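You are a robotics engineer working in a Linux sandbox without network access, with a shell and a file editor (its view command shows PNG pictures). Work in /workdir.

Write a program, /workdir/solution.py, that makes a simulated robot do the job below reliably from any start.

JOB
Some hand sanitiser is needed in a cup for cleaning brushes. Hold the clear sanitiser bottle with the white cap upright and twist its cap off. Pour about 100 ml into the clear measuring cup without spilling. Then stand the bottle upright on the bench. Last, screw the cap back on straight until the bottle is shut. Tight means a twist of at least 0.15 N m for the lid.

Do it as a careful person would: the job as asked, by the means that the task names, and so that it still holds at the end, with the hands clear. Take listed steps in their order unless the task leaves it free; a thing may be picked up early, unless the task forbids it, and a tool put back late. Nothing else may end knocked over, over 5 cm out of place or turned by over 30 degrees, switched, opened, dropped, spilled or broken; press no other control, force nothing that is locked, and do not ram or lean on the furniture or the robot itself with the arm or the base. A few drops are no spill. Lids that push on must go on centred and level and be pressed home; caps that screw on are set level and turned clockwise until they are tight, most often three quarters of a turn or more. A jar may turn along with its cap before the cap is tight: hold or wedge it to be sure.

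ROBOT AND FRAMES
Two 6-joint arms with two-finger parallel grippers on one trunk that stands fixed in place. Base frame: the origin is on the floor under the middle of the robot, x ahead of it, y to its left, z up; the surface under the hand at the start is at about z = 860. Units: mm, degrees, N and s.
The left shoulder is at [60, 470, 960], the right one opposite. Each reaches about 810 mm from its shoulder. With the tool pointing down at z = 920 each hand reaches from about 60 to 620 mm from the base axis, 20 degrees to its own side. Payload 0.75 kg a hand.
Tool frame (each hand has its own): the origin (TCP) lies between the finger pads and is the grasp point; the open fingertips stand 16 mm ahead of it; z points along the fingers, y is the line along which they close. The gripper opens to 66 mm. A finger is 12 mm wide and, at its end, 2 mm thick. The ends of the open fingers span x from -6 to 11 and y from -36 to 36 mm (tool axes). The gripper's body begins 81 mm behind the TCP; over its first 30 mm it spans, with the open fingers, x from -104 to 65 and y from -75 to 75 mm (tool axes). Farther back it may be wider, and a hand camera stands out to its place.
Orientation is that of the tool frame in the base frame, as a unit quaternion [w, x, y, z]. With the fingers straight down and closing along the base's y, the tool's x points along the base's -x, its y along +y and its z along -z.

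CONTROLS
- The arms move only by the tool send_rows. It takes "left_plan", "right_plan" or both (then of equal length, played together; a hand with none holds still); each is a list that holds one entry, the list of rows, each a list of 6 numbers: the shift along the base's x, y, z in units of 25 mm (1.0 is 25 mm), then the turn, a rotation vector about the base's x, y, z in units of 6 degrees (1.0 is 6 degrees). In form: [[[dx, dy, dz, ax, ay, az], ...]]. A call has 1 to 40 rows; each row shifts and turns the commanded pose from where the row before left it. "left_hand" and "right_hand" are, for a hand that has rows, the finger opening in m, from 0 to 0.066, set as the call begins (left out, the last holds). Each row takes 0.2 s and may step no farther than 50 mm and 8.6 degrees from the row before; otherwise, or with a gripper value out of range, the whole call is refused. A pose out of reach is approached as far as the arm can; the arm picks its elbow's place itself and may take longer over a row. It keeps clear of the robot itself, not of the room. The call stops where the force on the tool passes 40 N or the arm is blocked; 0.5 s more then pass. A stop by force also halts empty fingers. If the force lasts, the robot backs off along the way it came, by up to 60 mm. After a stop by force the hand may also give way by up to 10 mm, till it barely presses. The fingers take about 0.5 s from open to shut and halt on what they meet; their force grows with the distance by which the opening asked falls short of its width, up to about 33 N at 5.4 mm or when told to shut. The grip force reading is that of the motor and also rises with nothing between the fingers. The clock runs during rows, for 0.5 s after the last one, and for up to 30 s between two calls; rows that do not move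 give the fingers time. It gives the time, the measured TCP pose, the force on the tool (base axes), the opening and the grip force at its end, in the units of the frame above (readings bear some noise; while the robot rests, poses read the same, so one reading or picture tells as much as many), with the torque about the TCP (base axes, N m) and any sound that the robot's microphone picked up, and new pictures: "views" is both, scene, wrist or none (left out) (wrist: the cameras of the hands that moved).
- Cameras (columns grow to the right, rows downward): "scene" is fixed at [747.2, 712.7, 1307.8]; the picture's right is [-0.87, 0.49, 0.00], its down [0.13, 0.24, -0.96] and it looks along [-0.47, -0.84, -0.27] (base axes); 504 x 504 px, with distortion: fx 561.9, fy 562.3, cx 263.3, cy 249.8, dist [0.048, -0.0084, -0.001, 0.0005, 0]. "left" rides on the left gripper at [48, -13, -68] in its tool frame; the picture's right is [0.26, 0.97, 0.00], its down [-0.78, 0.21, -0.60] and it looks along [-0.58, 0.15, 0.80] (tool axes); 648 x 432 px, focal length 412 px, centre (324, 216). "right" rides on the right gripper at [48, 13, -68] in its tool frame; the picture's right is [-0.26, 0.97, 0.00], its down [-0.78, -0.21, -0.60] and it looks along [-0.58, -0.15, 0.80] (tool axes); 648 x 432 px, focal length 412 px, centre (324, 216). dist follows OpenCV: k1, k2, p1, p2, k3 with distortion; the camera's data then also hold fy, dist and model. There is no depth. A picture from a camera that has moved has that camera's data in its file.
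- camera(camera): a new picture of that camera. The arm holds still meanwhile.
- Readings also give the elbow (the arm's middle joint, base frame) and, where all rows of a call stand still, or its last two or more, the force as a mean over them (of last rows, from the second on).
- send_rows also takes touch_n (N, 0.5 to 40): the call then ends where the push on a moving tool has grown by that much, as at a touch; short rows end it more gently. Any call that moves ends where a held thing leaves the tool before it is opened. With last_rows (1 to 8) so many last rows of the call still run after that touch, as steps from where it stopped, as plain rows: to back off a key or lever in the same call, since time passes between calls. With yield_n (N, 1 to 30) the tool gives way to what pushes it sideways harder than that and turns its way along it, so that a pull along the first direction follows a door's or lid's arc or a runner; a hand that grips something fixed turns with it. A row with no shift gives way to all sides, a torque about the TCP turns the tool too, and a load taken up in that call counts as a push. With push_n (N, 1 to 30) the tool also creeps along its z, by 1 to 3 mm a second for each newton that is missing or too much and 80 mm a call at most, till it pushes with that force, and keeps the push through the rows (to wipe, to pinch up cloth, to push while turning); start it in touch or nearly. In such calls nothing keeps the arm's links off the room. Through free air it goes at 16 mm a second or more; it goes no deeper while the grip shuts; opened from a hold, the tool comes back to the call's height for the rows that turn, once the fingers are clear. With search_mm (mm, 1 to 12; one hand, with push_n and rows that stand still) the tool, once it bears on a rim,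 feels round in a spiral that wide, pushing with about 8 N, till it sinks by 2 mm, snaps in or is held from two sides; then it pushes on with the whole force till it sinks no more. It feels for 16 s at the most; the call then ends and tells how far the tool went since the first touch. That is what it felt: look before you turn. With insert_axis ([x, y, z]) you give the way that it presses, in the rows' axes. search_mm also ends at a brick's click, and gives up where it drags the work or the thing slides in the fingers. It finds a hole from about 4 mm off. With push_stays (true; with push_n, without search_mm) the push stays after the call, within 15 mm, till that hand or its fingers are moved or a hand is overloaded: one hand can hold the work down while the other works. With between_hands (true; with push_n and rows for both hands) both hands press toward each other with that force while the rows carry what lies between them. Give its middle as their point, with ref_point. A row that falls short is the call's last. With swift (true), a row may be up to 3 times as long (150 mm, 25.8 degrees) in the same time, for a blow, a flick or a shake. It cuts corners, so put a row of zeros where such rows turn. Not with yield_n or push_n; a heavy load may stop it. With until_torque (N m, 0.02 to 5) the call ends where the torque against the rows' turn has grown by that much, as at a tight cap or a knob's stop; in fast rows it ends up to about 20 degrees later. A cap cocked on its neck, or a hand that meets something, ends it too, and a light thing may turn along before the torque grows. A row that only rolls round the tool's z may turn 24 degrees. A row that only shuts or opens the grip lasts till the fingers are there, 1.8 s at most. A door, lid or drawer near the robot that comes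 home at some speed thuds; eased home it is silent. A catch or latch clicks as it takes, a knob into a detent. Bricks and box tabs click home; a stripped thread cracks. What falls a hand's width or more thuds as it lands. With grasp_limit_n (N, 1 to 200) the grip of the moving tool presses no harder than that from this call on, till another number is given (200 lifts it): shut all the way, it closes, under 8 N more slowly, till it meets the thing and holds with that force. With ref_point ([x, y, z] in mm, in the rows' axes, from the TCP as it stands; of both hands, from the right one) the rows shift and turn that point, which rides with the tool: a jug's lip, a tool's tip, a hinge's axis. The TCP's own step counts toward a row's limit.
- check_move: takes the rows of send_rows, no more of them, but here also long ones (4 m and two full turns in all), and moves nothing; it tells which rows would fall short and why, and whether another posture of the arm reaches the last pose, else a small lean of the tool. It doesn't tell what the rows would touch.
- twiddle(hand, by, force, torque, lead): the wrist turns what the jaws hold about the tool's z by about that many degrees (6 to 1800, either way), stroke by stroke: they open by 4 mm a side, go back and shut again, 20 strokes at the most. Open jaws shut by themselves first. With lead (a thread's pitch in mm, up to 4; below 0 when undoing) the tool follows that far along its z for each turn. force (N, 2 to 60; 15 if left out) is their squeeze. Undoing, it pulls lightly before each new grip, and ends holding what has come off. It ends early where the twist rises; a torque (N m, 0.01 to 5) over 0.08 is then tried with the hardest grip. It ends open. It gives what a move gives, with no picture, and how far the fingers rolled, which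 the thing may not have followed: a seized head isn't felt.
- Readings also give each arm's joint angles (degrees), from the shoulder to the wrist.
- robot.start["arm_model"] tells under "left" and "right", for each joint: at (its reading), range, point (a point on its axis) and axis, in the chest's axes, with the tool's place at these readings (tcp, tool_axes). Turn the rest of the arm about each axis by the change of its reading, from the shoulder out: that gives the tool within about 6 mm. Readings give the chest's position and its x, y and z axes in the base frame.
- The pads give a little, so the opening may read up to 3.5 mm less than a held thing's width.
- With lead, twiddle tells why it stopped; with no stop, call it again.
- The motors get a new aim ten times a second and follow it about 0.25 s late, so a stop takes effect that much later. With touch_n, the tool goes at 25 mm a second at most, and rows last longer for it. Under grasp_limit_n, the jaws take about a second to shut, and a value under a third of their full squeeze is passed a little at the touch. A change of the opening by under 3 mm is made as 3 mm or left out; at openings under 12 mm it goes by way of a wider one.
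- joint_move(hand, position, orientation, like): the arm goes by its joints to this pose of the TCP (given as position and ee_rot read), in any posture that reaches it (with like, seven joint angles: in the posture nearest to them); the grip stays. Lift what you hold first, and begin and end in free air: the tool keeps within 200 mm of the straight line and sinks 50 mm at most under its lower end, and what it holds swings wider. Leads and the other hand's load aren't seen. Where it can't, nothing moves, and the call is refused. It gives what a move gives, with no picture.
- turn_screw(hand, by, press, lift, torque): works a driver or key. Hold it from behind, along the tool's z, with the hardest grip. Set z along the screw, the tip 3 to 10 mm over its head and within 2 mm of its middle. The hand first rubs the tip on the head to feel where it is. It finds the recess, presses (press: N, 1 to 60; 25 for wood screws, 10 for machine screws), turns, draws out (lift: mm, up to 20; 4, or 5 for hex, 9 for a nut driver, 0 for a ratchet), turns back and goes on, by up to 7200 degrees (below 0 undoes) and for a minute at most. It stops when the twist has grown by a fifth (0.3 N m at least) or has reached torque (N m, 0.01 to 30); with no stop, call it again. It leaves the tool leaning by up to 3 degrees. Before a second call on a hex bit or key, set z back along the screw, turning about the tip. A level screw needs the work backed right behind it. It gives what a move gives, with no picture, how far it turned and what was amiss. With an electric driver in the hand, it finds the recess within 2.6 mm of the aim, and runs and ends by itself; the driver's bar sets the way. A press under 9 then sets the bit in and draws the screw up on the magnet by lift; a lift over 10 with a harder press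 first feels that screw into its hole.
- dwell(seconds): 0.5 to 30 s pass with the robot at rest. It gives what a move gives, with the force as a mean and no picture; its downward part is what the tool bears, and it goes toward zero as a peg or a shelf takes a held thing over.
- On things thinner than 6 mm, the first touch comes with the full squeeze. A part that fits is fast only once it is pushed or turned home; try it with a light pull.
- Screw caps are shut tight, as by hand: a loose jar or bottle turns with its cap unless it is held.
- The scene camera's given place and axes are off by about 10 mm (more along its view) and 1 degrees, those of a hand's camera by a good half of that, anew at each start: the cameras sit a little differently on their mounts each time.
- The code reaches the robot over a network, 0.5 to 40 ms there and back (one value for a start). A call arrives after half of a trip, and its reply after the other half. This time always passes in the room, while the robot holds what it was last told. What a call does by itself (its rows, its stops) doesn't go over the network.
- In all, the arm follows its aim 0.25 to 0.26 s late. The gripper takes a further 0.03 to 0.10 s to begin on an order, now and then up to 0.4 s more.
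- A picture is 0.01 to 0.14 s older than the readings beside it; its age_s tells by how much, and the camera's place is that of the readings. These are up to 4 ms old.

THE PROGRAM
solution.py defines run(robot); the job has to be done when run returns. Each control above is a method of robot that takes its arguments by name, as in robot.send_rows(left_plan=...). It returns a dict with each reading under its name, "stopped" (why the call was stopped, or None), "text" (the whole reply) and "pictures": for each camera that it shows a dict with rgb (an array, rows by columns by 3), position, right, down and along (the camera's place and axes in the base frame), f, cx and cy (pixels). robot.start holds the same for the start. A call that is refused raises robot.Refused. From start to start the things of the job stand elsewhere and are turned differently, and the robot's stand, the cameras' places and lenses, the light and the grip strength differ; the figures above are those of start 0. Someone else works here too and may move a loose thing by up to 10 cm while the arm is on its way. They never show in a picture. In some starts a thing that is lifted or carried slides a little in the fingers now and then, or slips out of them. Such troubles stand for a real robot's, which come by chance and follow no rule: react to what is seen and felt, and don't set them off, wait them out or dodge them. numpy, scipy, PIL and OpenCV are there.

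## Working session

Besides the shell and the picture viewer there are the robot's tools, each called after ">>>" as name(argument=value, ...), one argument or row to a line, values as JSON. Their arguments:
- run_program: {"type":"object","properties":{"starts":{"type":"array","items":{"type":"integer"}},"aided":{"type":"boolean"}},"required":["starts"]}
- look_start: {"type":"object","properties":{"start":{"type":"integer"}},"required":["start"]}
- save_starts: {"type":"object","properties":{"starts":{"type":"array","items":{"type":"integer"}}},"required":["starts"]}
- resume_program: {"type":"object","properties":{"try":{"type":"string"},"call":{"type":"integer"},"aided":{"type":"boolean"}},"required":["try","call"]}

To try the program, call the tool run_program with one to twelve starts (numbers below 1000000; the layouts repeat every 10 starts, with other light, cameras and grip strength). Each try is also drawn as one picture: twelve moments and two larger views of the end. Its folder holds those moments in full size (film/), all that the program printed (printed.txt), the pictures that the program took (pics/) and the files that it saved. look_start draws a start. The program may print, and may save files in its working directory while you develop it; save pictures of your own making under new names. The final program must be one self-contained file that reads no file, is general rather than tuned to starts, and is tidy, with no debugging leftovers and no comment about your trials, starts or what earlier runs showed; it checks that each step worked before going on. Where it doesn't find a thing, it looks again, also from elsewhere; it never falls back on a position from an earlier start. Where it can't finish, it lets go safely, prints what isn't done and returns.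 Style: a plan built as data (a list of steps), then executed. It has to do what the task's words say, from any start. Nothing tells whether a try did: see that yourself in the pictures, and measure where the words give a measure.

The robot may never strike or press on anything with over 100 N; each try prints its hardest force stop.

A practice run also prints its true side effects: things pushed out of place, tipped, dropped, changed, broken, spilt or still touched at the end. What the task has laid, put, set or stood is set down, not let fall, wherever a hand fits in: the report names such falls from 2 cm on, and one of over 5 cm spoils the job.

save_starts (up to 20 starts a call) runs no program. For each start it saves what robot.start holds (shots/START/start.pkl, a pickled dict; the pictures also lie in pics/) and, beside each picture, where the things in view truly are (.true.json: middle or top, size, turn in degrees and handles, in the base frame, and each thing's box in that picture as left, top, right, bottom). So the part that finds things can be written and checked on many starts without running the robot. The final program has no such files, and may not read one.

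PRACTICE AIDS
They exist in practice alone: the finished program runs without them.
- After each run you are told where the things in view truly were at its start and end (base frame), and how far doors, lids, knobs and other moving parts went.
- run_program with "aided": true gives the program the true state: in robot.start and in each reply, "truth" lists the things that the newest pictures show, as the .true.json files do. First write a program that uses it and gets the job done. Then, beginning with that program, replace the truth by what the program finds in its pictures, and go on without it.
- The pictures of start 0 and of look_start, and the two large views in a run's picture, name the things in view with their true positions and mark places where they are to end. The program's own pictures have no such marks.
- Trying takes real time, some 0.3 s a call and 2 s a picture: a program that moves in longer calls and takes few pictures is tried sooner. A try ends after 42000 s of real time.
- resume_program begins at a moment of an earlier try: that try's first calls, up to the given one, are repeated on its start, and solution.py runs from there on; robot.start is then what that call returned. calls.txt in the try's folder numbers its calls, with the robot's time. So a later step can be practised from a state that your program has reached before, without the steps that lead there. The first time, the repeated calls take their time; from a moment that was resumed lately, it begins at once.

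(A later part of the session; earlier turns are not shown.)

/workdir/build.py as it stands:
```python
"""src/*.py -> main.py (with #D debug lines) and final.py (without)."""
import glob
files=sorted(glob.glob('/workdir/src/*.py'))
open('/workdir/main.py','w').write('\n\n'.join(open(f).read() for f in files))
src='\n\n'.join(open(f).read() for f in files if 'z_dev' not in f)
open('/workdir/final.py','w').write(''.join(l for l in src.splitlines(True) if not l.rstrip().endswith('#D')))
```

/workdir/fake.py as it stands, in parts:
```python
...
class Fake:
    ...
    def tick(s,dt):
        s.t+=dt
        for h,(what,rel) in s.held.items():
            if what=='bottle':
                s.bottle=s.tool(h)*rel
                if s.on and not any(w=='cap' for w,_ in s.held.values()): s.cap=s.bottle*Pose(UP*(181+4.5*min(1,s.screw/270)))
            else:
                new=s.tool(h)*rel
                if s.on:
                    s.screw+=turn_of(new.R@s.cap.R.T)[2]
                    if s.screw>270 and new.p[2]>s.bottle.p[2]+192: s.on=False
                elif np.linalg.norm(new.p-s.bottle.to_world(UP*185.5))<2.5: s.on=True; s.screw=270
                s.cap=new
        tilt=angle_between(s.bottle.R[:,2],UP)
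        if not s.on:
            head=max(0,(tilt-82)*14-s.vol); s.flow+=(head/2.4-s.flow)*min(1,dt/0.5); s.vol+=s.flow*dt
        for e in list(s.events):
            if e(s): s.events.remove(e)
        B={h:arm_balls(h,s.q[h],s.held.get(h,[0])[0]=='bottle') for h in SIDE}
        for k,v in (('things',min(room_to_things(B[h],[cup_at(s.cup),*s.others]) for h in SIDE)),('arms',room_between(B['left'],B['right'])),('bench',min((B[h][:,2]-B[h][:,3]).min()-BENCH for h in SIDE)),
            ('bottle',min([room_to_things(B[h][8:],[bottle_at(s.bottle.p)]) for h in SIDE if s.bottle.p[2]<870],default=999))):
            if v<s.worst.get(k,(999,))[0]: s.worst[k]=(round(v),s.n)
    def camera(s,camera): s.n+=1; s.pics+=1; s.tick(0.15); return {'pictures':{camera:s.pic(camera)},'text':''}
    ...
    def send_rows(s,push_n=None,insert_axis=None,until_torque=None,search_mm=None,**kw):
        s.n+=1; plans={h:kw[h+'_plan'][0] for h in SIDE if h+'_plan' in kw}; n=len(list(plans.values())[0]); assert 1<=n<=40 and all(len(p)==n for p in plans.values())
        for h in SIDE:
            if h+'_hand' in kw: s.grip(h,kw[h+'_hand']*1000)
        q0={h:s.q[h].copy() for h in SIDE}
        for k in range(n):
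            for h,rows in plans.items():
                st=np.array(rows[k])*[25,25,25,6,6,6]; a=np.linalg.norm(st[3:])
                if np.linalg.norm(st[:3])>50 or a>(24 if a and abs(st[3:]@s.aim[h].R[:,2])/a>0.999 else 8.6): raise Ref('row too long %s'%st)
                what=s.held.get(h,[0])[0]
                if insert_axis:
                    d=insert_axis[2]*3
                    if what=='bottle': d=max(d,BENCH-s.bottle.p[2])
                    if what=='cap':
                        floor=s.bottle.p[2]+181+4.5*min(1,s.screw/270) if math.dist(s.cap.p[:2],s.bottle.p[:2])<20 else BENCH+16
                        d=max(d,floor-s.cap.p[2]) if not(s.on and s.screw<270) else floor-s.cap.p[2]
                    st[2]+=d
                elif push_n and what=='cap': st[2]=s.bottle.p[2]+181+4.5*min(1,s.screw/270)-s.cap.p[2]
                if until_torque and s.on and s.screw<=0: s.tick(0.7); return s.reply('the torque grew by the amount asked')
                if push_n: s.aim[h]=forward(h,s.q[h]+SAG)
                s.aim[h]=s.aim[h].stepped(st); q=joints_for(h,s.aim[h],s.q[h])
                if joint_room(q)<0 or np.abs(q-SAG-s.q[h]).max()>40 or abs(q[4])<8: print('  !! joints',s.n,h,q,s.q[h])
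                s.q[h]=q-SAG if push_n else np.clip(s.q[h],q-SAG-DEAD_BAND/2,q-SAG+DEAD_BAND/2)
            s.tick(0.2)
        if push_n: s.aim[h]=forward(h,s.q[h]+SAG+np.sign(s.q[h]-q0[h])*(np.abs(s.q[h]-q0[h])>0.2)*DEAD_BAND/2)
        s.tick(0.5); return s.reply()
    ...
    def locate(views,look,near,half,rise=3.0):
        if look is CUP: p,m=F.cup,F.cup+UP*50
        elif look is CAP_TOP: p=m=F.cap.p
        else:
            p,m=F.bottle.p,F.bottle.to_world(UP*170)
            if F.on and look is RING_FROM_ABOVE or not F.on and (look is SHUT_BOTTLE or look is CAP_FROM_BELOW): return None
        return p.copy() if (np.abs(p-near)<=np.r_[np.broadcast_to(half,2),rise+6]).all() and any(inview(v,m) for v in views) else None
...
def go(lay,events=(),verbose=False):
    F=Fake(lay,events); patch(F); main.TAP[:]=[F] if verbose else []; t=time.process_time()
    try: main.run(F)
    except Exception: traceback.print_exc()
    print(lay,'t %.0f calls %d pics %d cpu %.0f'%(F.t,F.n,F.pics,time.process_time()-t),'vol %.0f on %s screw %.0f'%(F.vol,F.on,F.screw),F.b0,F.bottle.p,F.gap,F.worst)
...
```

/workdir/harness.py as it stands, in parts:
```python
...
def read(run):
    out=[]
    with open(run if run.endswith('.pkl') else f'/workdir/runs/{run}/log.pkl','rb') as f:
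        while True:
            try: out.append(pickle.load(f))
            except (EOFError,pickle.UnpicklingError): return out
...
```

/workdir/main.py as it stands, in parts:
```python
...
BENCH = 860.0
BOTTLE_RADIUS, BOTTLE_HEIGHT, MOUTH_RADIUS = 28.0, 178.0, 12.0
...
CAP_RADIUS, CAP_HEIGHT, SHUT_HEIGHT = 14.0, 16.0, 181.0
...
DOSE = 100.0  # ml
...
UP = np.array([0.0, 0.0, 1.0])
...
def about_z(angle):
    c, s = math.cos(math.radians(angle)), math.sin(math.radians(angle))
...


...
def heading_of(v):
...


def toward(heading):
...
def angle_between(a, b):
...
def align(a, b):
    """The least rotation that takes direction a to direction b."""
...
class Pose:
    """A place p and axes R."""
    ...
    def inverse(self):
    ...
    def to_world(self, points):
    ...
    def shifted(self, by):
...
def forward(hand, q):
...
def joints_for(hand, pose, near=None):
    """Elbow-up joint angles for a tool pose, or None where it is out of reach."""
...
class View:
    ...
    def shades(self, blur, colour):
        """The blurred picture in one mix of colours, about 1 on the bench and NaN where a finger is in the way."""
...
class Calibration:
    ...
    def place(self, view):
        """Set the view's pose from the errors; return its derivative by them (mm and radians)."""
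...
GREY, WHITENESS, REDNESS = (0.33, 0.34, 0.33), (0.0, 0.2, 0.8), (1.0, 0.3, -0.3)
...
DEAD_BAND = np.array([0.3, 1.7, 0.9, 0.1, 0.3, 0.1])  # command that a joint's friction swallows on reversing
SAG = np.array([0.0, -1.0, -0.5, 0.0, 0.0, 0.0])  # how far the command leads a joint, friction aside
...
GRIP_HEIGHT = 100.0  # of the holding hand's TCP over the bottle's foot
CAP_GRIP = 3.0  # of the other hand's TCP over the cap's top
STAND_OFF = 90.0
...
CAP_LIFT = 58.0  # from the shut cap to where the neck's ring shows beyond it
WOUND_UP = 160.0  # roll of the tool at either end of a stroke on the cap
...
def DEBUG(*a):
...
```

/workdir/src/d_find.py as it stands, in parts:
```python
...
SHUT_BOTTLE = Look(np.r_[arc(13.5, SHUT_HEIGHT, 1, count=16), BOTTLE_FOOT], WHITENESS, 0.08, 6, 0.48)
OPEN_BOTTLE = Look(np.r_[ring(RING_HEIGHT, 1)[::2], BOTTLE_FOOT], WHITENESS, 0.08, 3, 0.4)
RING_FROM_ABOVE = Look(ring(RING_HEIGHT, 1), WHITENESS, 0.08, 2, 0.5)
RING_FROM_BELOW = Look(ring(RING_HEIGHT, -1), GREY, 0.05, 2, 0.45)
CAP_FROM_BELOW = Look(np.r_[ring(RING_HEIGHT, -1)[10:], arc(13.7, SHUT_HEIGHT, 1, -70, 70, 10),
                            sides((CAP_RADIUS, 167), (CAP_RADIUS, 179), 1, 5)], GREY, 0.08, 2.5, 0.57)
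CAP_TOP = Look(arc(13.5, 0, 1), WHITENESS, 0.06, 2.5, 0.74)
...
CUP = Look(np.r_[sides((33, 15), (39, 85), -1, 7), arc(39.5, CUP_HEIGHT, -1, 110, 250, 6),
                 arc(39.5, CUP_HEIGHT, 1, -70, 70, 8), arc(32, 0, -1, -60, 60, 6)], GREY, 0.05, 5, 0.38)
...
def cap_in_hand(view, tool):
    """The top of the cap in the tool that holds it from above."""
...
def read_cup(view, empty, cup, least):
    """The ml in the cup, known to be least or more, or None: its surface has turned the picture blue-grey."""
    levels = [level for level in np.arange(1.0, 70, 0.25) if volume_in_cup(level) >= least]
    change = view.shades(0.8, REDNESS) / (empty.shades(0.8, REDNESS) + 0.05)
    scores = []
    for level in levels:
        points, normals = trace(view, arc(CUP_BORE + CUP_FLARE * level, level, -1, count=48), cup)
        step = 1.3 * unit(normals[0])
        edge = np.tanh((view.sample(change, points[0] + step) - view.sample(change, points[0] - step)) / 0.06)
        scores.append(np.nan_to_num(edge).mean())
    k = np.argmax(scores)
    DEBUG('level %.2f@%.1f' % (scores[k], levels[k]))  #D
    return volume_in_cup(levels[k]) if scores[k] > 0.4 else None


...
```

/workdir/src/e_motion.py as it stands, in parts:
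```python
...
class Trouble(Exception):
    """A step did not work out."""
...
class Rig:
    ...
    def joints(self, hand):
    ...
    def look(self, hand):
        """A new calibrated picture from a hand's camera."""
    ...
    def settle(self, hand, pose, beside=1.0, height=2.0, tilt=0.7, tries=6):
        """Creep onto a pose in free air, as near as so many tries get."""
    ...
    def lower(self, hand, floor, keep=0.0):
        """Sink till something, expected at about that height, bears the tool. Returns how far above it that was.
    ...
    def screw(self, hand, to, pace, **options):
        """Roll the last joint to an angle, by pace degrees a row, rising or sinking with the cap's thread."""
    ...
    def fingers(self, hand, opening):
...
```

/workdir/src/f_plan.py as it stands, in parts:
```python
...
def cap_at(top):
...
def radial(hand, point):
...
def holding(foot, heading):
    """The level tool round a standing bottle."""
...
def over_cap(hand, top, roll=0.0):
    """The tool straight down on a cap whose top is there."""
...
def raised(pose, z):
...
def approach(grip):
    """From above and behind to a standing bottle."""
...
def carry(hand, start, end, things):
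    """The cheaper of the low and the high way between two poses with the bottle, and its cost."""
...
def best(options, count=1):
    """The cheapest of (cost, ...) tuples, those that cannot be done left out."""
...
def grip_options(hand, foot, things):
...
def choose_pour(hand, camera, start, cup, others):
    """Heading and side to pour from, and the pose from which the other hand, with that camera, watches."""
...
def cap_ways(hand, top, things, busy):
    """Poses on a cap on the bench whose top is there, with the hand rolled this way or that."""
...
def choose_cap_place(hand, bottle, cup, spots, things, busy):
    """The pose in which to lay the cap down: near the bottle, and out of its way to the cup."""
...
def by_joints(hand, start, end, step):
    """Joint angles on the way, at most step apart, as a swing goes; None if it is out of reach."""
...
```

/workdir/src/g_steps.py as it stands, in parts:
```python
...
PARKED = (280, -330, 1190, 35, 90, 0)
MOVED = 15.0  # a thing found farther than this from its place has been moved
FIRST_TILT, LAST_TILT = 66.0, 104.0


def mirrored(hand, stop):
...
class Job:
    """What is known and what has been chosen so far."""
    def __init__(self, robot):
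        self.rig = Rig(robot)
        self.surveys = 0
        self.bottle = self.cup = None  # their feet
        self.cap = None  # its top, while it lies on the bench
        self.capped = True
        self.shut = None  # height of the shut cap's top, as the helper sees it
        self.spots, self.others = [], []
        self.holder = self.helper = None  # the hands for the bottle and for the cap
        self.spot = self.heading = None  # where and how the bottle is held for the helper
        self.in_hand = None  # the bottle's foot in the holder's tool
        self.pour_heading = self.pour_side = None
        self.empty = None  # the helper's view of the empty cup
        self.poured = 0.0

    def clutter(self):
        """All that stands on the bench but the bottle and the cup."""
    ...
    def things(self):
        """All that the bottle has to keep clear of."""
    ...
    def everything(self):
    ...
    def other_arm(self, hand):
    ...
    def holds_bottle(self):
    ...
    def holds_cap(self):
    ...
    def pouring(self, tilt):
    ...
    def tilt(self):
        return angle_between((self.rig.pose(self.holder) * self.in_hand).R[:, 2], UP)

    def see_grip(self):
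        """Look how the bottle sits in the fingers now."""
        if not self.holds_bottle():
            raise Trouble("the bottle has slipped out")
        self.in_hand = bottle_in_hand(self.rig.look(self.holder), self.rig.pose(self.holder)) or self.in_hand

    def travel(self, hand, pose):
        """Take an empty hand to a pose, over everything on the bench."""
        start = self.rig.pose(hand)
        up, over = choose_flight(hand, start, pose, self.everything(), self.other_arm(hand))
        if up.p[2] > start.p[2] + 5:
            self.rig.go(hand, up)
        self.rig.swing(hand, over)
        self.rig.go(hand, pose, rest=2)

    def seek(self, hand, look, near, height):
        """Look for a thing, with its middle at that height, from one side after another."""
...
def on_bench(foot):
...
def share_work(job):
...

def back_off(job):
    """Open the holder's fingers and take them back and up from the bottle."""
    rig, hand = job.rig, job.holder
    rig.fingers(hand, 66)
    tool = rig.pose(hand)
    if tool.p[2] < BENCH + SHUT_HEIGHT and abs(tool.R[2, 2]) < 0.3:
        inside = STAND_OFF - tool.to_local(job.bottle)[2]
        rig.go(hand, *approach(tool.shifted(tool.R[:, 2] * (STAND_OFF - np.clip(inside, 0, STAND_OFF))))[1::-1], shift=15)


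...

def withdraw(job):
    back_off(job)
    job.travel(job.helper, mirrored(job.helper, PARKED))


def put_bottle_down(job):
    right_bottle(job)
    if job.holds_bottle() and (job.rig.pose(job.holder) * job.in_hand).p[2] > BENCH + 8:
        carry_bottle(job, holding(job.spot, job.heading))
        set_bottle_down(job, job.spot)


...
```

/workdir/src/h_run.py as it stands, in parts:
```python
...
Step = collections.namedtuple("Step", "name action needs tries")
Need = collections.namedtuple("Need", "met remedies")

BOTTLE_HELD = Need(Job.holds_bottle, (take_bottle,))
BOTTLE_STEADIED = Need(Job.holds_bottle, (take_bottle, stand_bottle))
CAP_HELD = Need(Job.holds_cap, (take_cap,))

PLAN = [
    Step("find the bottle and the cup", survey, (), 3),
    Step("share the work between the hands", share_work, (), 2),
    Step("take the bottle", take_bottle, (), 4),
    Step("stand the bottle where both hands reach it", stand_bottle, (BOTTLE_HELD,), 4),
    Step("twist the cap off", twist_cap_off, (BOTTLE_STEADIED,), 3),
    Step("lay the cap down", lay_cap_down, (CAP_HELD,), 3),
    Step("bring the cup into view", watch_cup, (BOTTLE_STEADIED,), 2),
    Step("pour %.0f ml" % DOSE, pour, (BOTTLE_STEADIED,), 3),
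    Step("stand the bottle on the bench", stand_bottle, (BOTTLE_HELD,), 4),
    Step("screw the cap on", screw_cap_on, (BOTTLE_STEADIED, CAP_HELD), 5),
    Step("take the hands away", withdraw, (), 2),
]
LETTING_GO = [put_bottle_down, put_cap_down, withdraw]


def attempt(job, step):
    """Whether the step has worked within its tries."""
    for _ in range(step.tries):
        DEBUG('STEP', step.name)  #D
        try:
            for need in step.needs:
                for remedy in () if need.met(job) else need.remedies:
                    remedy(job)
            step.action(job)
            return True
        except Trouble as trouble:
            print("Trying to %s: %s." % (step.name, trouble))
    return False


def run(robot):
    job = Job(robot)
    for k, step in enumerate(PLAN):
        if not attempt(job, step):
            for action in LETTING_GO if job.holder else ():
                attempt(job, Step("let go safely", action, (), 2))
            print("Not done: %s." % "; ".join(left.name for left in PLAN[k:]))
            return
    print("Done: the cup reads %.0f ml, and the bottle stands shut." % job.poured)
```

```bash
cd /workdir && python3 - <<'E'
s=open('src/g_steps.py').read()
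head=s[:s.index("def back_off")]
head=head.replace('''        self.pour_heading = self.pour_side = None
''','''        self.pour_heading = self.pour_side = None
        self.watching = False  # whether the helper looks at the cup
''')
head=head.replace('''    def see_grip(self):
        """Look how the bottle sits in the fingers now."""
''','''    def held_bottle(self):
        return self.rig.pose(self.holder) * self.in_hand

    def see_grip(self):
        """Look how the bottle sits in the fingers now."""
''').replace("angle_between((self.rig.pose(self.holder) * self.in_hand).R[:, 2], UP)","angle_between(self.held_bottle().R[:, 2], UP)")
head=head.replace('''    def travel(self''','''    def see_cap(self):
        """Look how the cap sits in the fingers; returns the picture and the cap's top in the tool's frame."""
        view = self.rig.look(self.helper)
        held = cap_in_hand(view, self.rig.pose(self.helper)) if self.holds_cap() else None
        if held is None:
            raise Trouble("the cap is not seen in the fingers")
        return view, held

    def travel(self''')
head=head.replace("FIRST_TILT, LAST_TILT = 66.0, 104.0","FIRST_TILT, LAST_TILT = 66.0, 104.0\nTIGHT = 0.22  # N m")
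body='''def release_bottle(job):
    if job.in_hand:
        job.bottle, job.in_hand = on_bench(job.held_bottle().p), None
    job.rig.fingers(job.holder, 66)


def back_off(job):
    """Open the holder's fingers and take them back and up from the bottle."""
    release_bottle(job)
    tool = job.rig.pose(job.holder)
    if tool.p[2] < BENCH + SHUT_HEIGHT:
        above, behind, _ = approach(holding(job.bottle, heading_of(tool.R[:, 2])))
        job.rig.go(job.holder, raised(behind, tool.p[2]), above, shift=15)


def close_on_bottle(job, heading):
    rig, hand = job.rig, job.holder
    grip = holding(job.bottle, heading)
    rig.go(hand, grip, shift=10, rest=1)
    rig.settle(hand, grip, beside=2, height=4, tries=3)
    rig.fingers(hand, 0)
    job.in_hand = rig.pose(hand).inverse() * Pose(job.bottle, about_z(heading))
    job.see_grip()


def take_bottle(job):
    rig, hand = job.rig, job.holder
    back_off(job)
    before = job.bottle
    job.bottle = on_bench(job.seek(hand, SHUT_BOTTLE if job.capped else OPEN_BOTTLE, job.bottle, 110))
    if job.capped and np.linalg.norm(job.bottle - before) > MOVED:
        job.travel(hand, mirrored(hand, PARKED))
        share_work(job)
        hand = job.holder
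    grips = best((cost + 0.05 * abs(heading - radial(hand, job.bottle) - job.heading + radial(hand, job.spot)), heading)
                 for cost, heading in grip_options(hand, job.bottle, job.things()))
    if not grips:
        raise Trouble("there is no clear way to the bottle")
    heading = grips[0][1]
    job.travel(hand, approach(holding(job.bottle, heading))[0])
    for distance in (STAND_OFF, 55):
        rig.go(hand, holding(job.bottle - toward(heading) * distance, heading), shift=20, rest=2)
        seen = locate([rig.look(hand)], CAP_FROM_BELOW if job.capped else RING_FROM_BELOW, job.bottle, 110)
        if seen is None or np.linalg.norm(seen - job.bottle) > MOVED:
            raise Trouble("the bottle is not where it was")
        job.bottle = on_bench(seen)
    close_on_bottle(job, heading)


def carry_bottle(job, end):
    """Carry the upright bottle till it is over, or at, a pose."""
    rig, hand = job.rig, job.holder
    cost, (up, over, _) = carry(hand, rig.pose(hand), end, job.things())
    if not np.isfinite(cost):
        raise Trouble("there is no clear way to carry the bottle")
    rig.go(hand, up, shift=12)
    job.see_grip()
    slid = max(0.0, np.linalg.norm(job.in_hand.p) - GRIP_HEIGHT)
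    rig.go(hand, *[pose.shifted(UP * slid) for pose in (up, over)], shift=20, rest=1)
    job.see_grip()


def rest_bottle(job, keep=0.0):
    """Lower the held bottle till the bench bears it."""
    floor = job.rig.pose(job.holder).p[2] - job.held_bottle().p[2] + BENCH
    if abs(job.rig.lower(job.holder, floor, keep)) > 9:
        raise Trouble("the bottle does not come down on the bench")


def set_bottle_down(job):
    """Carry the bottle to its spot, lower it truly upright and open the fingers."""
    rig, hand = job.rig, job.holder
    carry_bottle(job, holding(job.spot, job.heading))
    bottle = job.held_bottle()
    above = Pose(job.spot + UP * 14, align(bottle.R[:, 2], UP) @ bottle.R) * job.in_hand.inverse()
    rig.go(hand, above, shift=12, rest=1)
    rig.settle(hand, above, beside=4, height=12, tilt=1, tries=3)
    rest_bottle(job)
    job.see_grip()
    if job.tilt() > 6 or job.held_bottle().p[2] > BENCH + 9:
        raise Trouble("the bottle does not stand flat")
    release_bottle(job)


def stand_bottle(job):
    """Have the bottle stand on its spot, with the holder pressing it lightly on the bench."""
    right_bottle(job)
    if not job.bottle_stands():
        set_bottle_down(job)
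        seen = locate([job.rig.look(job.holder)], RING_FROM_BELOW, job.bottle, 16)
        if seen is None:
            raise Trouble("the bottle is not seen standing between the fingers")
        job.bottle = on_bench(seen)
        close_on_bottle(job, job.heading)
    rest_bottle(job, keep=6)


def close_on_cap(job, pose):
    """From a little above a pose on the cap, centre the helper on it and grip it. Returns where its top was."""
    rig, hand = job.rig, job.helper
    top = locate([rig.look(hand)], CAP_TOP, pose.p - UP * CAP_GRIP, 110)
    if top is None or math.dist(top[:2], pose.p[:2]) > MOVED:
        raise Trouble("the cap is not where it was")
    pose = Pose(top, pose.R) * Pose([-1, 0, -CAP_GRIP])
    rig.go(hand, pose.shifted(UP * 20), pose, shift=7, rest=1)
    rig.settle(hand, pose, beside=1.2, height=1.8, tries=4)
    rig.fingers(hand, 0)
    if not job.holds_cap():
        raise Trouble("the fingers have missed the cap")
    return top


def grip_cap_on_neck(job, roll):
    job.rig.fingers(job.helper, 66)
    pose = over_cap(job.helper, job.bottle + UP * SHUT_HEIGHT, roll)
    job.travel(job.helper, pose.shifted(UP * 38))
    top = close_on_cap(job, pose)
    job.shut = job.shut or top[2]


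def twist_cap_off(job):
    rig, hand = job.rig, job.helper
    grip_cap_on_neck(job, WOUND_UP)
    rig.screw(hand, -WOUND_UP, 8.2)
    if not job.holds_cap():
        raise Trouble("the fingers have slipped off the cap")
    apart = rig.pose(hand).p[2] - rig.pose(job.holder).p[2]
    rig.go(hand, rig.pose(hand).shifted(UP * 22), shift=6, rest=1)
    DEBUG('lifted', rig.pose(hand).p[2] - rig.pose(job.holder).p[2] - apart)  #D
    if rig.pose(hand).p[2] - rig.pose(job.holder).p[2] < apart + 7:
        raise Trouble("the cap is still on its thread")
    rig.go(hand, raised(rig.pose(hand), job.shut + CAP_GRIP + CAP_LIFT), shift=10, rest=2)
    view, _ = job.see_cap()
    job.capped = False
    if locate([view], RING_FROM_ABOVE, job.bottle, 25) is None:
        raise Trouble("the open neck is not to be seen")


def level_cap(job, held, top):
    """The helper's pose that holds the cap level with its top there."""
    cap = job.rig.pose(job.helper) * held
    return Pose(top, align(cap.R[:, 2], UP) @ cap.R) * held.inverse()


def lay_cap_down(job):
    rig, hand = job.rig, job.helper
    pose = choose_cap_place(hand, job.bottle, job.cup, job.spots, job.everything(), job.other_arm(hand))
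    rig.go(hand, raised(pose, rig.pose(hand).p[2]), pose.shifted(UP * 25), rest=1)
    _, held = job.see_cap()
    above = level_cap(job, held, pose.p + UP * 10)
    rig.settle(hand, above, beside=5, height=20, tilt=2.5, tries=2)
    if abs(rig.lower(hand, above.p[2] - 10 - CAP_GRIP)) > 9:
        raise Trouble("the cap does not come down on the bench")
    job.cap = (rig.pose(hand) * held).p
    rig.fingers(hand, 66)
    rig.go(hand, rig.pose(hand).shifted(UP * 60), shift=15, rest=2)
    seen = locate([rig.look(hand)], CAP_TOP, job.cap, 110)
    job.cap = job.cap if seen is None else seen


def watch_cup(job):
    rig, hand = job.rig, job.helper
    right_bottle(job)
    job.empty = None
    for _ in range(3):
        job.pour_heading, job.pour_side, pose = choose_pour(
            job.holder, rig.calibration.camera(hand), rig.pose(job.holder), job.cup, job.clutter())
        DEBUG('pour', job.pour_heading, job.pour_side, pose.p, pose.R[:, 2] * 100)  #D
        job.travel(hand, pose)
        before, seen = job.cup, locate([rig.look(hand)], CUP, job.cup, 130)
        job.cup = on_bench(job.seek(hand, CUP, job.cup, 50) if seen is None else seen)
        job.watching = seen is not None and np.linalg.norm(job.cup - before) < MOVED
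        if job.watching:
            return
    raise Trouble("the cup cannot be kept in view")


def see_cup(job):
    """The helper's view of the cup, which has to stand where it stood, and its foot in that view."""
    view = job.rig.look(job.helper)
    seen = locate([view], CUP, job.cup, 8)
    job.watching = seen is not None and np.linalg.norm(seen - job.cup) < MOVED
    if not job.watching:
        raise Trouble("the cup is not where it was")
    return view, seen


def tip(job, tilt, pace=5.0, **options):
    """Tip the bottle, with its lip over the cup, from where it is to another tilt."""
    tilts = np.linspace(job.tilt(), tilt, math.ceil(abs(tilt - job.tilt()) / pace + 1e-6) + 1)[1:]
    job.rig.go(job.holder, *[job.pouring(t) for t in tilts], rotation=pace + 1, **options)


def right_bottle(job):
    if job.holds_bottle() and job.tilt() > 35:
        tip(job, 0, rest=1)


def dose(job, cup, tilt):
    """Tip further, slowly, till the cup is about to hold its dose; then stop the flow and read the still cup."""
    rig, rate, blind = job.rig, 0.0, 0
    time, seen = rig.now["t"], job.poured > 0
    while job.poured + 0.8 * rate < DOSE - 3 and tilt < LAST_TILT and blind < 3:
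        wanted = 9.0 if job.poured < 0.7 * DOSE else 5.0
        tilt += np.clip(0.5 + 0.1 * (wanted - rate), -0.5, 0.8 if seen else 1.3)
        rig.go(job.holder, job.pouring(tilt), rest=1)
        reading = read_cup(rig.look(job.helper), job.empty, cup, job.poured - 10)
        blind = blind + 1 if reading is None and seen else 0
        if reading is not None:
            rate = max(0.0, 0.4 * rate + 0.6 * (reading - job.poured) / (rig.now["t"] - time))
            job.poured, time, seen = reading, rig.now["t"], True
        DEBUG('dose %.1f %.1f' % (tilt, job.tilt()), reading and round(reading), '%.1f' % rate, job.held_bottle().to_world([0, 0, 178]) - cup)  #D
    tip(job, tilt - 12, pace=4, rest=8)
    reading = read_cup(rig.look(job.helper), job.empty, cup, job.poured - 20)
    DEBUG('still', reading)  #D
    if reading is None:
        raise Trouble("the level in the cup cannot be read")
    job.poured = reading
    return tilt


def pour(job):
    right_bottle(job)
    carry_bottle(job, job.pouring(0))
    see_cup(job)
    tip(job, 55)
    job.see_grip()
    tip(job, FIRST_TILT, pace=3)
    job.rig.settle(job.holder, job.pouring(FIRST_TILT), beside=3, height=4, tilt=1, tries=2)
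    view, cup = see_cup(job)
    job.empty, tilt = view if job.poured == 0 else job.empty, FIRST_TILT
    for _ in range(6):
        tilt = dose(job, cup, tilt) - 2
        if job.poured > DOSE - 8 or tilt > LAST_TILT - 3:
            break
        tip(job, tilt, pace=2.5)
    right_bottle(job)
    if job.poured < DOSE - 15:
        raise Trouble("the cup holds only %.0f ml" % job.poured)


def pick_cap_up(job):
    rig, hand = job.rig, job.helper
    rig.fingers(hand, 66)
    job.cap = job.seek(hand, CAP_TOP, np.r_[job.cap[:2], BENCH + CAP_HEIGHT], CAP_HEIGHT)
    ways = best(cap_ways(hand, job.cap, [t for t in job.everything() if t != cap_at(job.cap)], job.other_arm(hand)))
    if not ways:
        raise Trouble("there is no clear way to the cap")
    job.travel(hand, ways[0][1].shifted(UP * 38))
    close_on_cap(job, ways[0][1])
    rig.go(hand, raised(rig.pose(hand), job.shut + CAP_GRIP + CAP_LIFT), shift=20)


def take_cap(job):
    (twist_cap_off if job.capped else pick_cap_up)(job)


def seat_cap(job):
    """Set the held cap level on the neck, lined up with it in one picture that shows both."""
    rig, hand = job.rig, job.helper
    foot = job.bottle + UP * (job.shut - BENCH - SHUT_HEIGHT)
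    over = over_cap(hand, foot + UP * (SHUT_HEIGHT + CAP_LIFT), -WOUND_UP)
    rig.go(hand, raised(rig.pose(hand), over.p[2]), shift=15)
    rig.go(hand, *[forward(hand, q) for q in by_joints(hand, rig.pose(hand), over, 6)[1:]], rotation=8, rest=1)
    rig.settle(hand, over, beside=3, height=5, tries=2)
    view, held = job.see_cap()
    foot = locate([view], RING_FROM_ABOVE, foot, 25, rise=1)
    if foot is None:
        raise Trouble("the neck is not to be seen")
    ready = level_cap(job, held, foot + UP * (BOTTLE_HEIGHT + CAP_HEIGHT + 5))
    rig.go(hand, ready, shift=8, rest=1)
    rig.settle(hand, ready, beside=0.7, height=3, tries=8)
    floor = ready.p[2] - (ready * held).p[2] + job.shut + SEATED
    proud = rig.lower(hand, floor, keep=5)
    DEBUG('seat', (rig.pose(hand) * held).p - foot - UP * SHUT_HEIGHT)  #D
    if abs(proud) > 4:
        raise Trouble("the cap does not sink onto the neck")
    job.cap, job.capped = None, True


def tighten_cap(job):
    """Turn the seated cap till it has resisted twice at the same place."""
    rig, hand = job.rig, job.helper
    resisted = 0
    for _ in range(8):
        if rig.joints(hand)[5] > WOUND_UP - 25 or not job.holds_cap():
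            grip_cap_on_neck(job, 0)
        before = rig.joints(hand)[5]
        stopped = rig.screw(hand, min(WOUND_UP, before + 60) if resisted else WOUND_UP, 4 if resisted else 8.2,
                            until_torque=TIGHT)["stopped"] or ""
        resisted = ("torque" in stopped) * (1 + resisted * (rig.joints(hand)[5] - before < 25))
        DEBUG('screw', before, rig.joints(hand)[5], rig.pose(hand).p, rig.now[hand + '_wrist_torque'], rig.now[job.holder + '_wrist_torque'])  #D
        if resisted == 2:
            return
    raise Trouble("the cap does not get tight")


def screw_cap_on(job):
    rig, hand = job.rig, job.helper
    seat_cap(job)
    tighten_cap(job)
    rig.fingers(hand, 66)
    rig.go(hand, raised(rig.pose(hand), job.shut + CAP_GRIP + 38), shift=10, rest=2)
    top = locate([rig.look(hand)], CAP_TOP, np.r_[job.bottle[:2], job.shut], 25, rise=10)
    if top is None or top[2] > job.shut + 2.5:
        raise Trouble("the cap is not seen to be down on the neck")


def withdraw(job):
    job.travel(job.helper, mirrored(job.helper, PARKED))
    job.see_grip()
    release_bottle(job)
    back_off(job)


def put_cap_down(job):
    if job.holds_cap() and not job.capped:
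        job.rig.go(job.helper, raised(job.rig.pose(job.helper), job.shut + CAP_GRIP + CAP_LIFT), shift=15)
        lay_cap_down(job)
    job.rig.fingers(job.helper, 66)
    job.travel(job.helper, mirrored(job.helper, PARKED))


def put_bottle_down(job):
    right_bottle(job)
    if job.holds_bottle() and not job.bottle_stands():
        set_bottle_down(job)
    back_off(job)
'''
body=body.replace('''def withdraw(job):
    job.travel(job.helper, mirrored(job.helper, PARKED))
    job.see_grip()
    release_bottle(job)
    back_off(job)


def put_cap_down(job):''','''def clear_helper(job):''').replace("def put_bottle_down","def clear_holder")
head=head.replace('''    def see_cap(self''','''    def bottle_stands(self):
        """Whether a new look shows the bottle in the fingers, upright on its spot."""
        if not self.holds_bottle():
            return False
        self.see_grip()
        return self.tilt() < 4 and np.linalg.norm(self.held_bottle().p - self.spot) < 12

    def see_cap(self''')
open('src/g_steps.py','w').write(head+body)
s=open('src/h_run.py').read()
s=s.replace("BOTTLE_STEADIED = Need(Job.holds_bottle, (take_bottle, stand_bottle))","BOTTLE_STANDING = Need(Job.bottle_stands, (stand_bottle,))")
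s=s.replace("CAP_HELD = Need(Job.holds_cap, (take_cap,))","CAP_HELD = Need(lambda job: job.holds_cap() and not job.capped, (take_cap,))\nCUP_IN_VIEW = Need(lambda job: job.watching, (watch_cup,))")
s=s.replace('''    Step("twist the cap off", twist_cap_off, (BOTTLE_STEADIED,), 3),''','''    Step("twist the cap off", twist_cap_off, (BOTTLE_HELD, BOTTLE_STANDING), 4),''')
s=s.replace('''    Step("bring the cup into view", watch_cup, (BOTTLE_STEADIED,), 2),
    Step("pour %.0f ml" % DOSE, pour, (BOTTLE_STEADIED,), 3),''','''    Step("pour %.0f ml" % DOSE, pour, (BOTTLE_HELD, CUP_IN_VIEW), 4),''')
s=s.replace("(BOTTLE_STEADIED, CAP_HELD)","(BOTTLE_HELD, BOTTLE_STANDING, CAP_HELD)")
s=s.replace('''    Step("take the hands away", withdraw, (), 2),
]
LETTING_GO = [put_bottle_down, put_cap_down, withdraw]
''',''']
LETTING_GO = [
    Step("take the cap's hand away", clear_helper, (), 2),
    Step("take the bottle's hand away", clear_holder, (), 3),
]
''')
s=s.replace("Need = collections.namedtuple(\"Need\", \"met remedies\")","Need = collections.namedtuple(\"Need\", \"met remedy\")")
import re
s=re.sub(r", \((\w+),\)\)\n(?=[A-Z\n])",r", \1)\n",s)
s=s.replace('''                for remedy in () if need.met(job) else need.remedies:
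                    remedy(job)
''','''                if not need.met(job):
                    need.remedy(job)
''')
s=s[:s.index("def run(robot)")]+'''def run(robot):
    job = Job(robot)
    undone = list(PLAN)
    while undone and attempt(job, undone[0]):
        undone.pop(0)
    if job.holder:
        undone += [step for step in LETTING_GO if not attempt(job, step)]
    print("The cup reads %.0f ml of the %.0f wanted." % (job.poured, DOSE))
    print("Not done: %s." % "; ".join(step.name for step in undone) if undone else "All steps are done.")
'''
open('src/h_run.py','w').write(s)
s=open('src/d_find.py').read()
s=s.replace("change = view.shades(0.8, REDNESS) / (empty.shades(0.8, REDNESS) + 0.05)","change = view.shades(0.8, REDNESS) / (empty.shades(0.8, REDNESS) + 0.05 if empty else 1)")
open('src/d_find.py','w').write(s)
# fake: contact by clipping the height
s=open('fake.py').read()
s=s.replace("                s.q[h]=q-SAG if push_n else np.clip(s.q[h],q-SAG-DEAD_BAND/2,q-SAG+DEAD_BAND/2)\n","""                s.q[h]=np.clip(s.q[h],q-SAG-DEAD_BAND/2,q-SAG+DEAD_BAND/2)
                if what:
                    T=s.tool(h); z=(T*s.held[h][1]).p[2]
                    floor=BENCH if what=='bottle' else s.bottle.p[2]+181+4.5*np.clip(s.screw/270,0,1)+(0 if s.on or math.dist(s.cap.p[:2],s.bottle.p[:2])<2.5 else 8) if math.dist(s.cap.p[:2],s.bottle.p[:2])<20 else BENCH+16
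                    if z<floor or what=='cap' and s.on and s.screw<270: s.q[h]=joints_for(h,T.shifted(UP*(floor-z)),s.q[h])
""")
s=s.replace("if until_torque and s.on and s.screw<=0: s.tick(0.7);","if until_torque and s.on and s.screw<=0: s.aim[h]=s.tool(h); s.tick(0.7);")
s=s.replace("elif np.linalg.norm(new.p-s.bottle.to_world(UP*185.5))<2.5","elif np.linalg.norm(new.p-s.bottle.to_world(UP*185.5))<3")
open('fake.py','w').write(s)
E
cat src/h_run.py; python3 build.py; python3 fake.py 2>&1 | cut -c1-250 | head -60
```

```text
# ---------------------------------------------------------------- the plan

# A step is tried so many times. Before each try, whatever it needs and does not have is remedied.
Step = collections.namedtuple("Step", "name action needs tries")
Need = collections.namedtuple("Need", "met remedy")

BOTTLE_HELD = Need(Job.holds_bottle, take_bottle)
BOTTLE_STANDING = Need(Job.bottle_stands, stand_bottle)
CAP_HELD = Need(lambda job: job.holds_cap() and not job.capped, take_cap)
CUP_IN_VIEW = Need(lambda job: job.watching, watch_cup)

PLAN = [
    Step("find the bottle and the cup", survey, (), 3),
    Step("share the work between the hands", share_work, (), 2),
    Step("take the bottle", take_bottle, (), 4),
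    Step("stand the bottle where both hands reach it", stand_bottle, (BOTTLE_HELD,), 4),
    Step("twist the cap off", twist_cap_off, (BOTTLE_HELD, BOTTLE_STANDING), 4),
    Step("lay the cap down", lay_cap_down, (CAP_HELD,), 3),
    Step("pour %.0f ml" % DOSE, pour, (BOTTLE_HELD, CUP_IN_VIEW), 4),
    Step("stand the bottle on the bench", stand_bottle, (BOTTLE_HELD,), 4),
    Step("screw the cap on", screw_cap_on, (BOTTLE_HELD, BOTTLE_STANDING, CAP_HELD), 5),
]
LETTING_GO = [
    Step("take the cap's hand away", clear_helper, (), 2),
    Step("take the bottle's hand away", clear_holder, (), 3),
]


def attempt(job, step):
    """Whether the step has worked within its tries."""
    for _ in range(step.tries):
        DEBUG('STEP', step.name)  #D
        try:
            for need in step.needs:
                if not need.met(job):
                    need.remedy(job)
            step.action(job)
            return True
        except Trouble as trouble:
            print("Trying to %s: %s." % (step.name, trouble))
    return False


def run(robot):
    job = Job(robot)
    undone = list(PLAN)
    while undone and attempt(job, undone[0]):
        undone.pop(0)
    if job.holder:
        undone += [step for step in LETTING_GO if not attempt(job, step)]
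    print("The cup reads %.0f ml of the %.0f wanted." % (job.poured, DOSE))
    print("Not done: %s." % "; ".join(step.name for step in undone) if undone else "All steps are done.")
The cup reads 97 ml of the 100 wanted.
All steps are done.
0 t 197 calls 180 pics 70 cpu 3 vol 97 on True screw -2 [445.2 -12.7 860. ] [269.7 129.3 860. ] {'left': 66.0, 'right': 66.0} {'things': (4, 133), 'arms': (23, 171), 'bench': (-8, 143), 'bottle': (-28, 32)}
The cup reads 97 ml of the 100 wanted.
All steps are done.
1 t 197 calls 180 pics 70 cpu 3 vol 97 on True screw -2 [557.6 -89.  860. ] [329.6  99.4 860. ] {'left': 66.0, 'right': 66.0} {'things': (3, 133), 'arms': (23, 171), 'bench': (-8, 143), 'bottle': (-28, 32)}
The cup reads 97 ml of the 100 wanted.
All steps are done.
2 t 199 calls 181 pics 70 cpu 2 vol 97 on True screw -2 [ 483.6 -223.5  860. ] [329.7  99.3 860. ] {'left': 66.0, 'right': 66.0} {'things': (3, 133), 'arms': (23, 172), 'bench': (-8, 143), 'bottle': (-28, 32)}
The cup reads 97 ml of the 100 wanted.
All steps are done.
3 t 197 calls 180 pics 70 cpu 3 vol 97 on True screw -2 [345.  -21.4 860. ] [359.8 129.3 860. ] {'left': 66.0, 'right': 66.0} {'things': (4, 133), 'arms': (23, 171), 'bench': (-8, 143), 'bottle': (-28, 32)}
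The cup reads 97 ml of the 100 wanted.
All steps are done.
4 t 185 calls 166 pics 65 cpu 3 vol 97 on True screw -2 [ 369.1 -108.   860. ] [ 359.8 -109.6  860. ] {'left': 66.0, 'right': 66.0} {'things': (3, 119), 'arms': (23, 158), 'bench': (-8, 164), 'bottle': (-28, 32)}
The cup reads 97 ml of the 100 wanted.
All steps are done.
5 t 196 calls 180 pics 70 cpu 3 vol 97 on True screw -2 [ 369.1 -102.1  860. ] [299.6 -79.3 860. ] {'left': 66.0, 'right': 66.0} {'things': (4, 133), 'arms': (23, 172), 'bench': (-8, 143), 'bottle': (-28, 32)}
The cup reads 97 ml of the 100 wanted.
All steps are done.
6 t 201 calls 180 pics 70 cpu 2 vol 97 on True screw -2 [449.2  -2.2 860. ] [ 359.6 -109.4  860. ] {'left': 66.0, 'right': 66.0} {'things': (3, 133), 'arms': (23, 172), 'bench': (-8, 143), 'bottle': (-28, 32)}
The cup reads 97 ml of the 100 wanted.
All steps are done.
7 t 201 calls 181 pics 70 cpu 2 vol 97 on True screw -2 [555.6 -95.1 860. ] [299.7  69.3 860. ] {'left': 66.0, 'right': 66.0} {'things': (3, 133), 'arms': (23, 172), 'bench': (-8, 143), 'bottle': (-28, 32)}
The cup reads 97 ml of the 100 wanted.
All steps are done.
8 t 200 calls 180 pics 70 cpu 2 vol 97 on True screw -2 [419.6  22.9 860. ] [ 359.5 -109.5  860. ] {'left': 66.0, 'right': 66.0} {'things': (3, 133), 'arms': (23, 172), 'bench': (-8, 143), 'bottle': (-28, 32)}
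The cup reads 97 ml of the 100 wanted.
All steps are done.
9 t 196 calls 179 pics 70 cpu 3 vol 97 on True screw -2 [395.5 -98.2 860. ] [ 359.7 -109.4  860. ] {'left': 66.0, 'right': 66.0} {'things': (3, 133), 'arms': (23, 171), 'bench': (-8, 143), 'bottle': (-28, 32)}
```

```bash
cd /workdir && python3 - <<'E'
s=open('src/g_steps.py').read()
s=s.replace('''    view, _ = job.see_cap()
    job.capped = False
    if locate([view], RING_FROM_ABOVE, job.bottle, 25) is None:
        raise Trouble("the open neck is not to be seen")
''','''    job.capped = False
    DEBUG('ring', locate([job.see_cap()[0]], RING_FROM_ABOVE, job.bottle, 25))  #D
''')
open('src/g_steps.py','w').write(s)
E
python3 build.py; python3 fake.py 3 2>&1 | cut -c1-100
```

```text
The cup reads 97 ml of the 100 wanted.
All steps are done.
3 t 197 calls 180 pics 70 cpu 3 vol 97 on True screw -2 [345.  -21.4 860. ] [359.8 129.3 860. ] {'le
```

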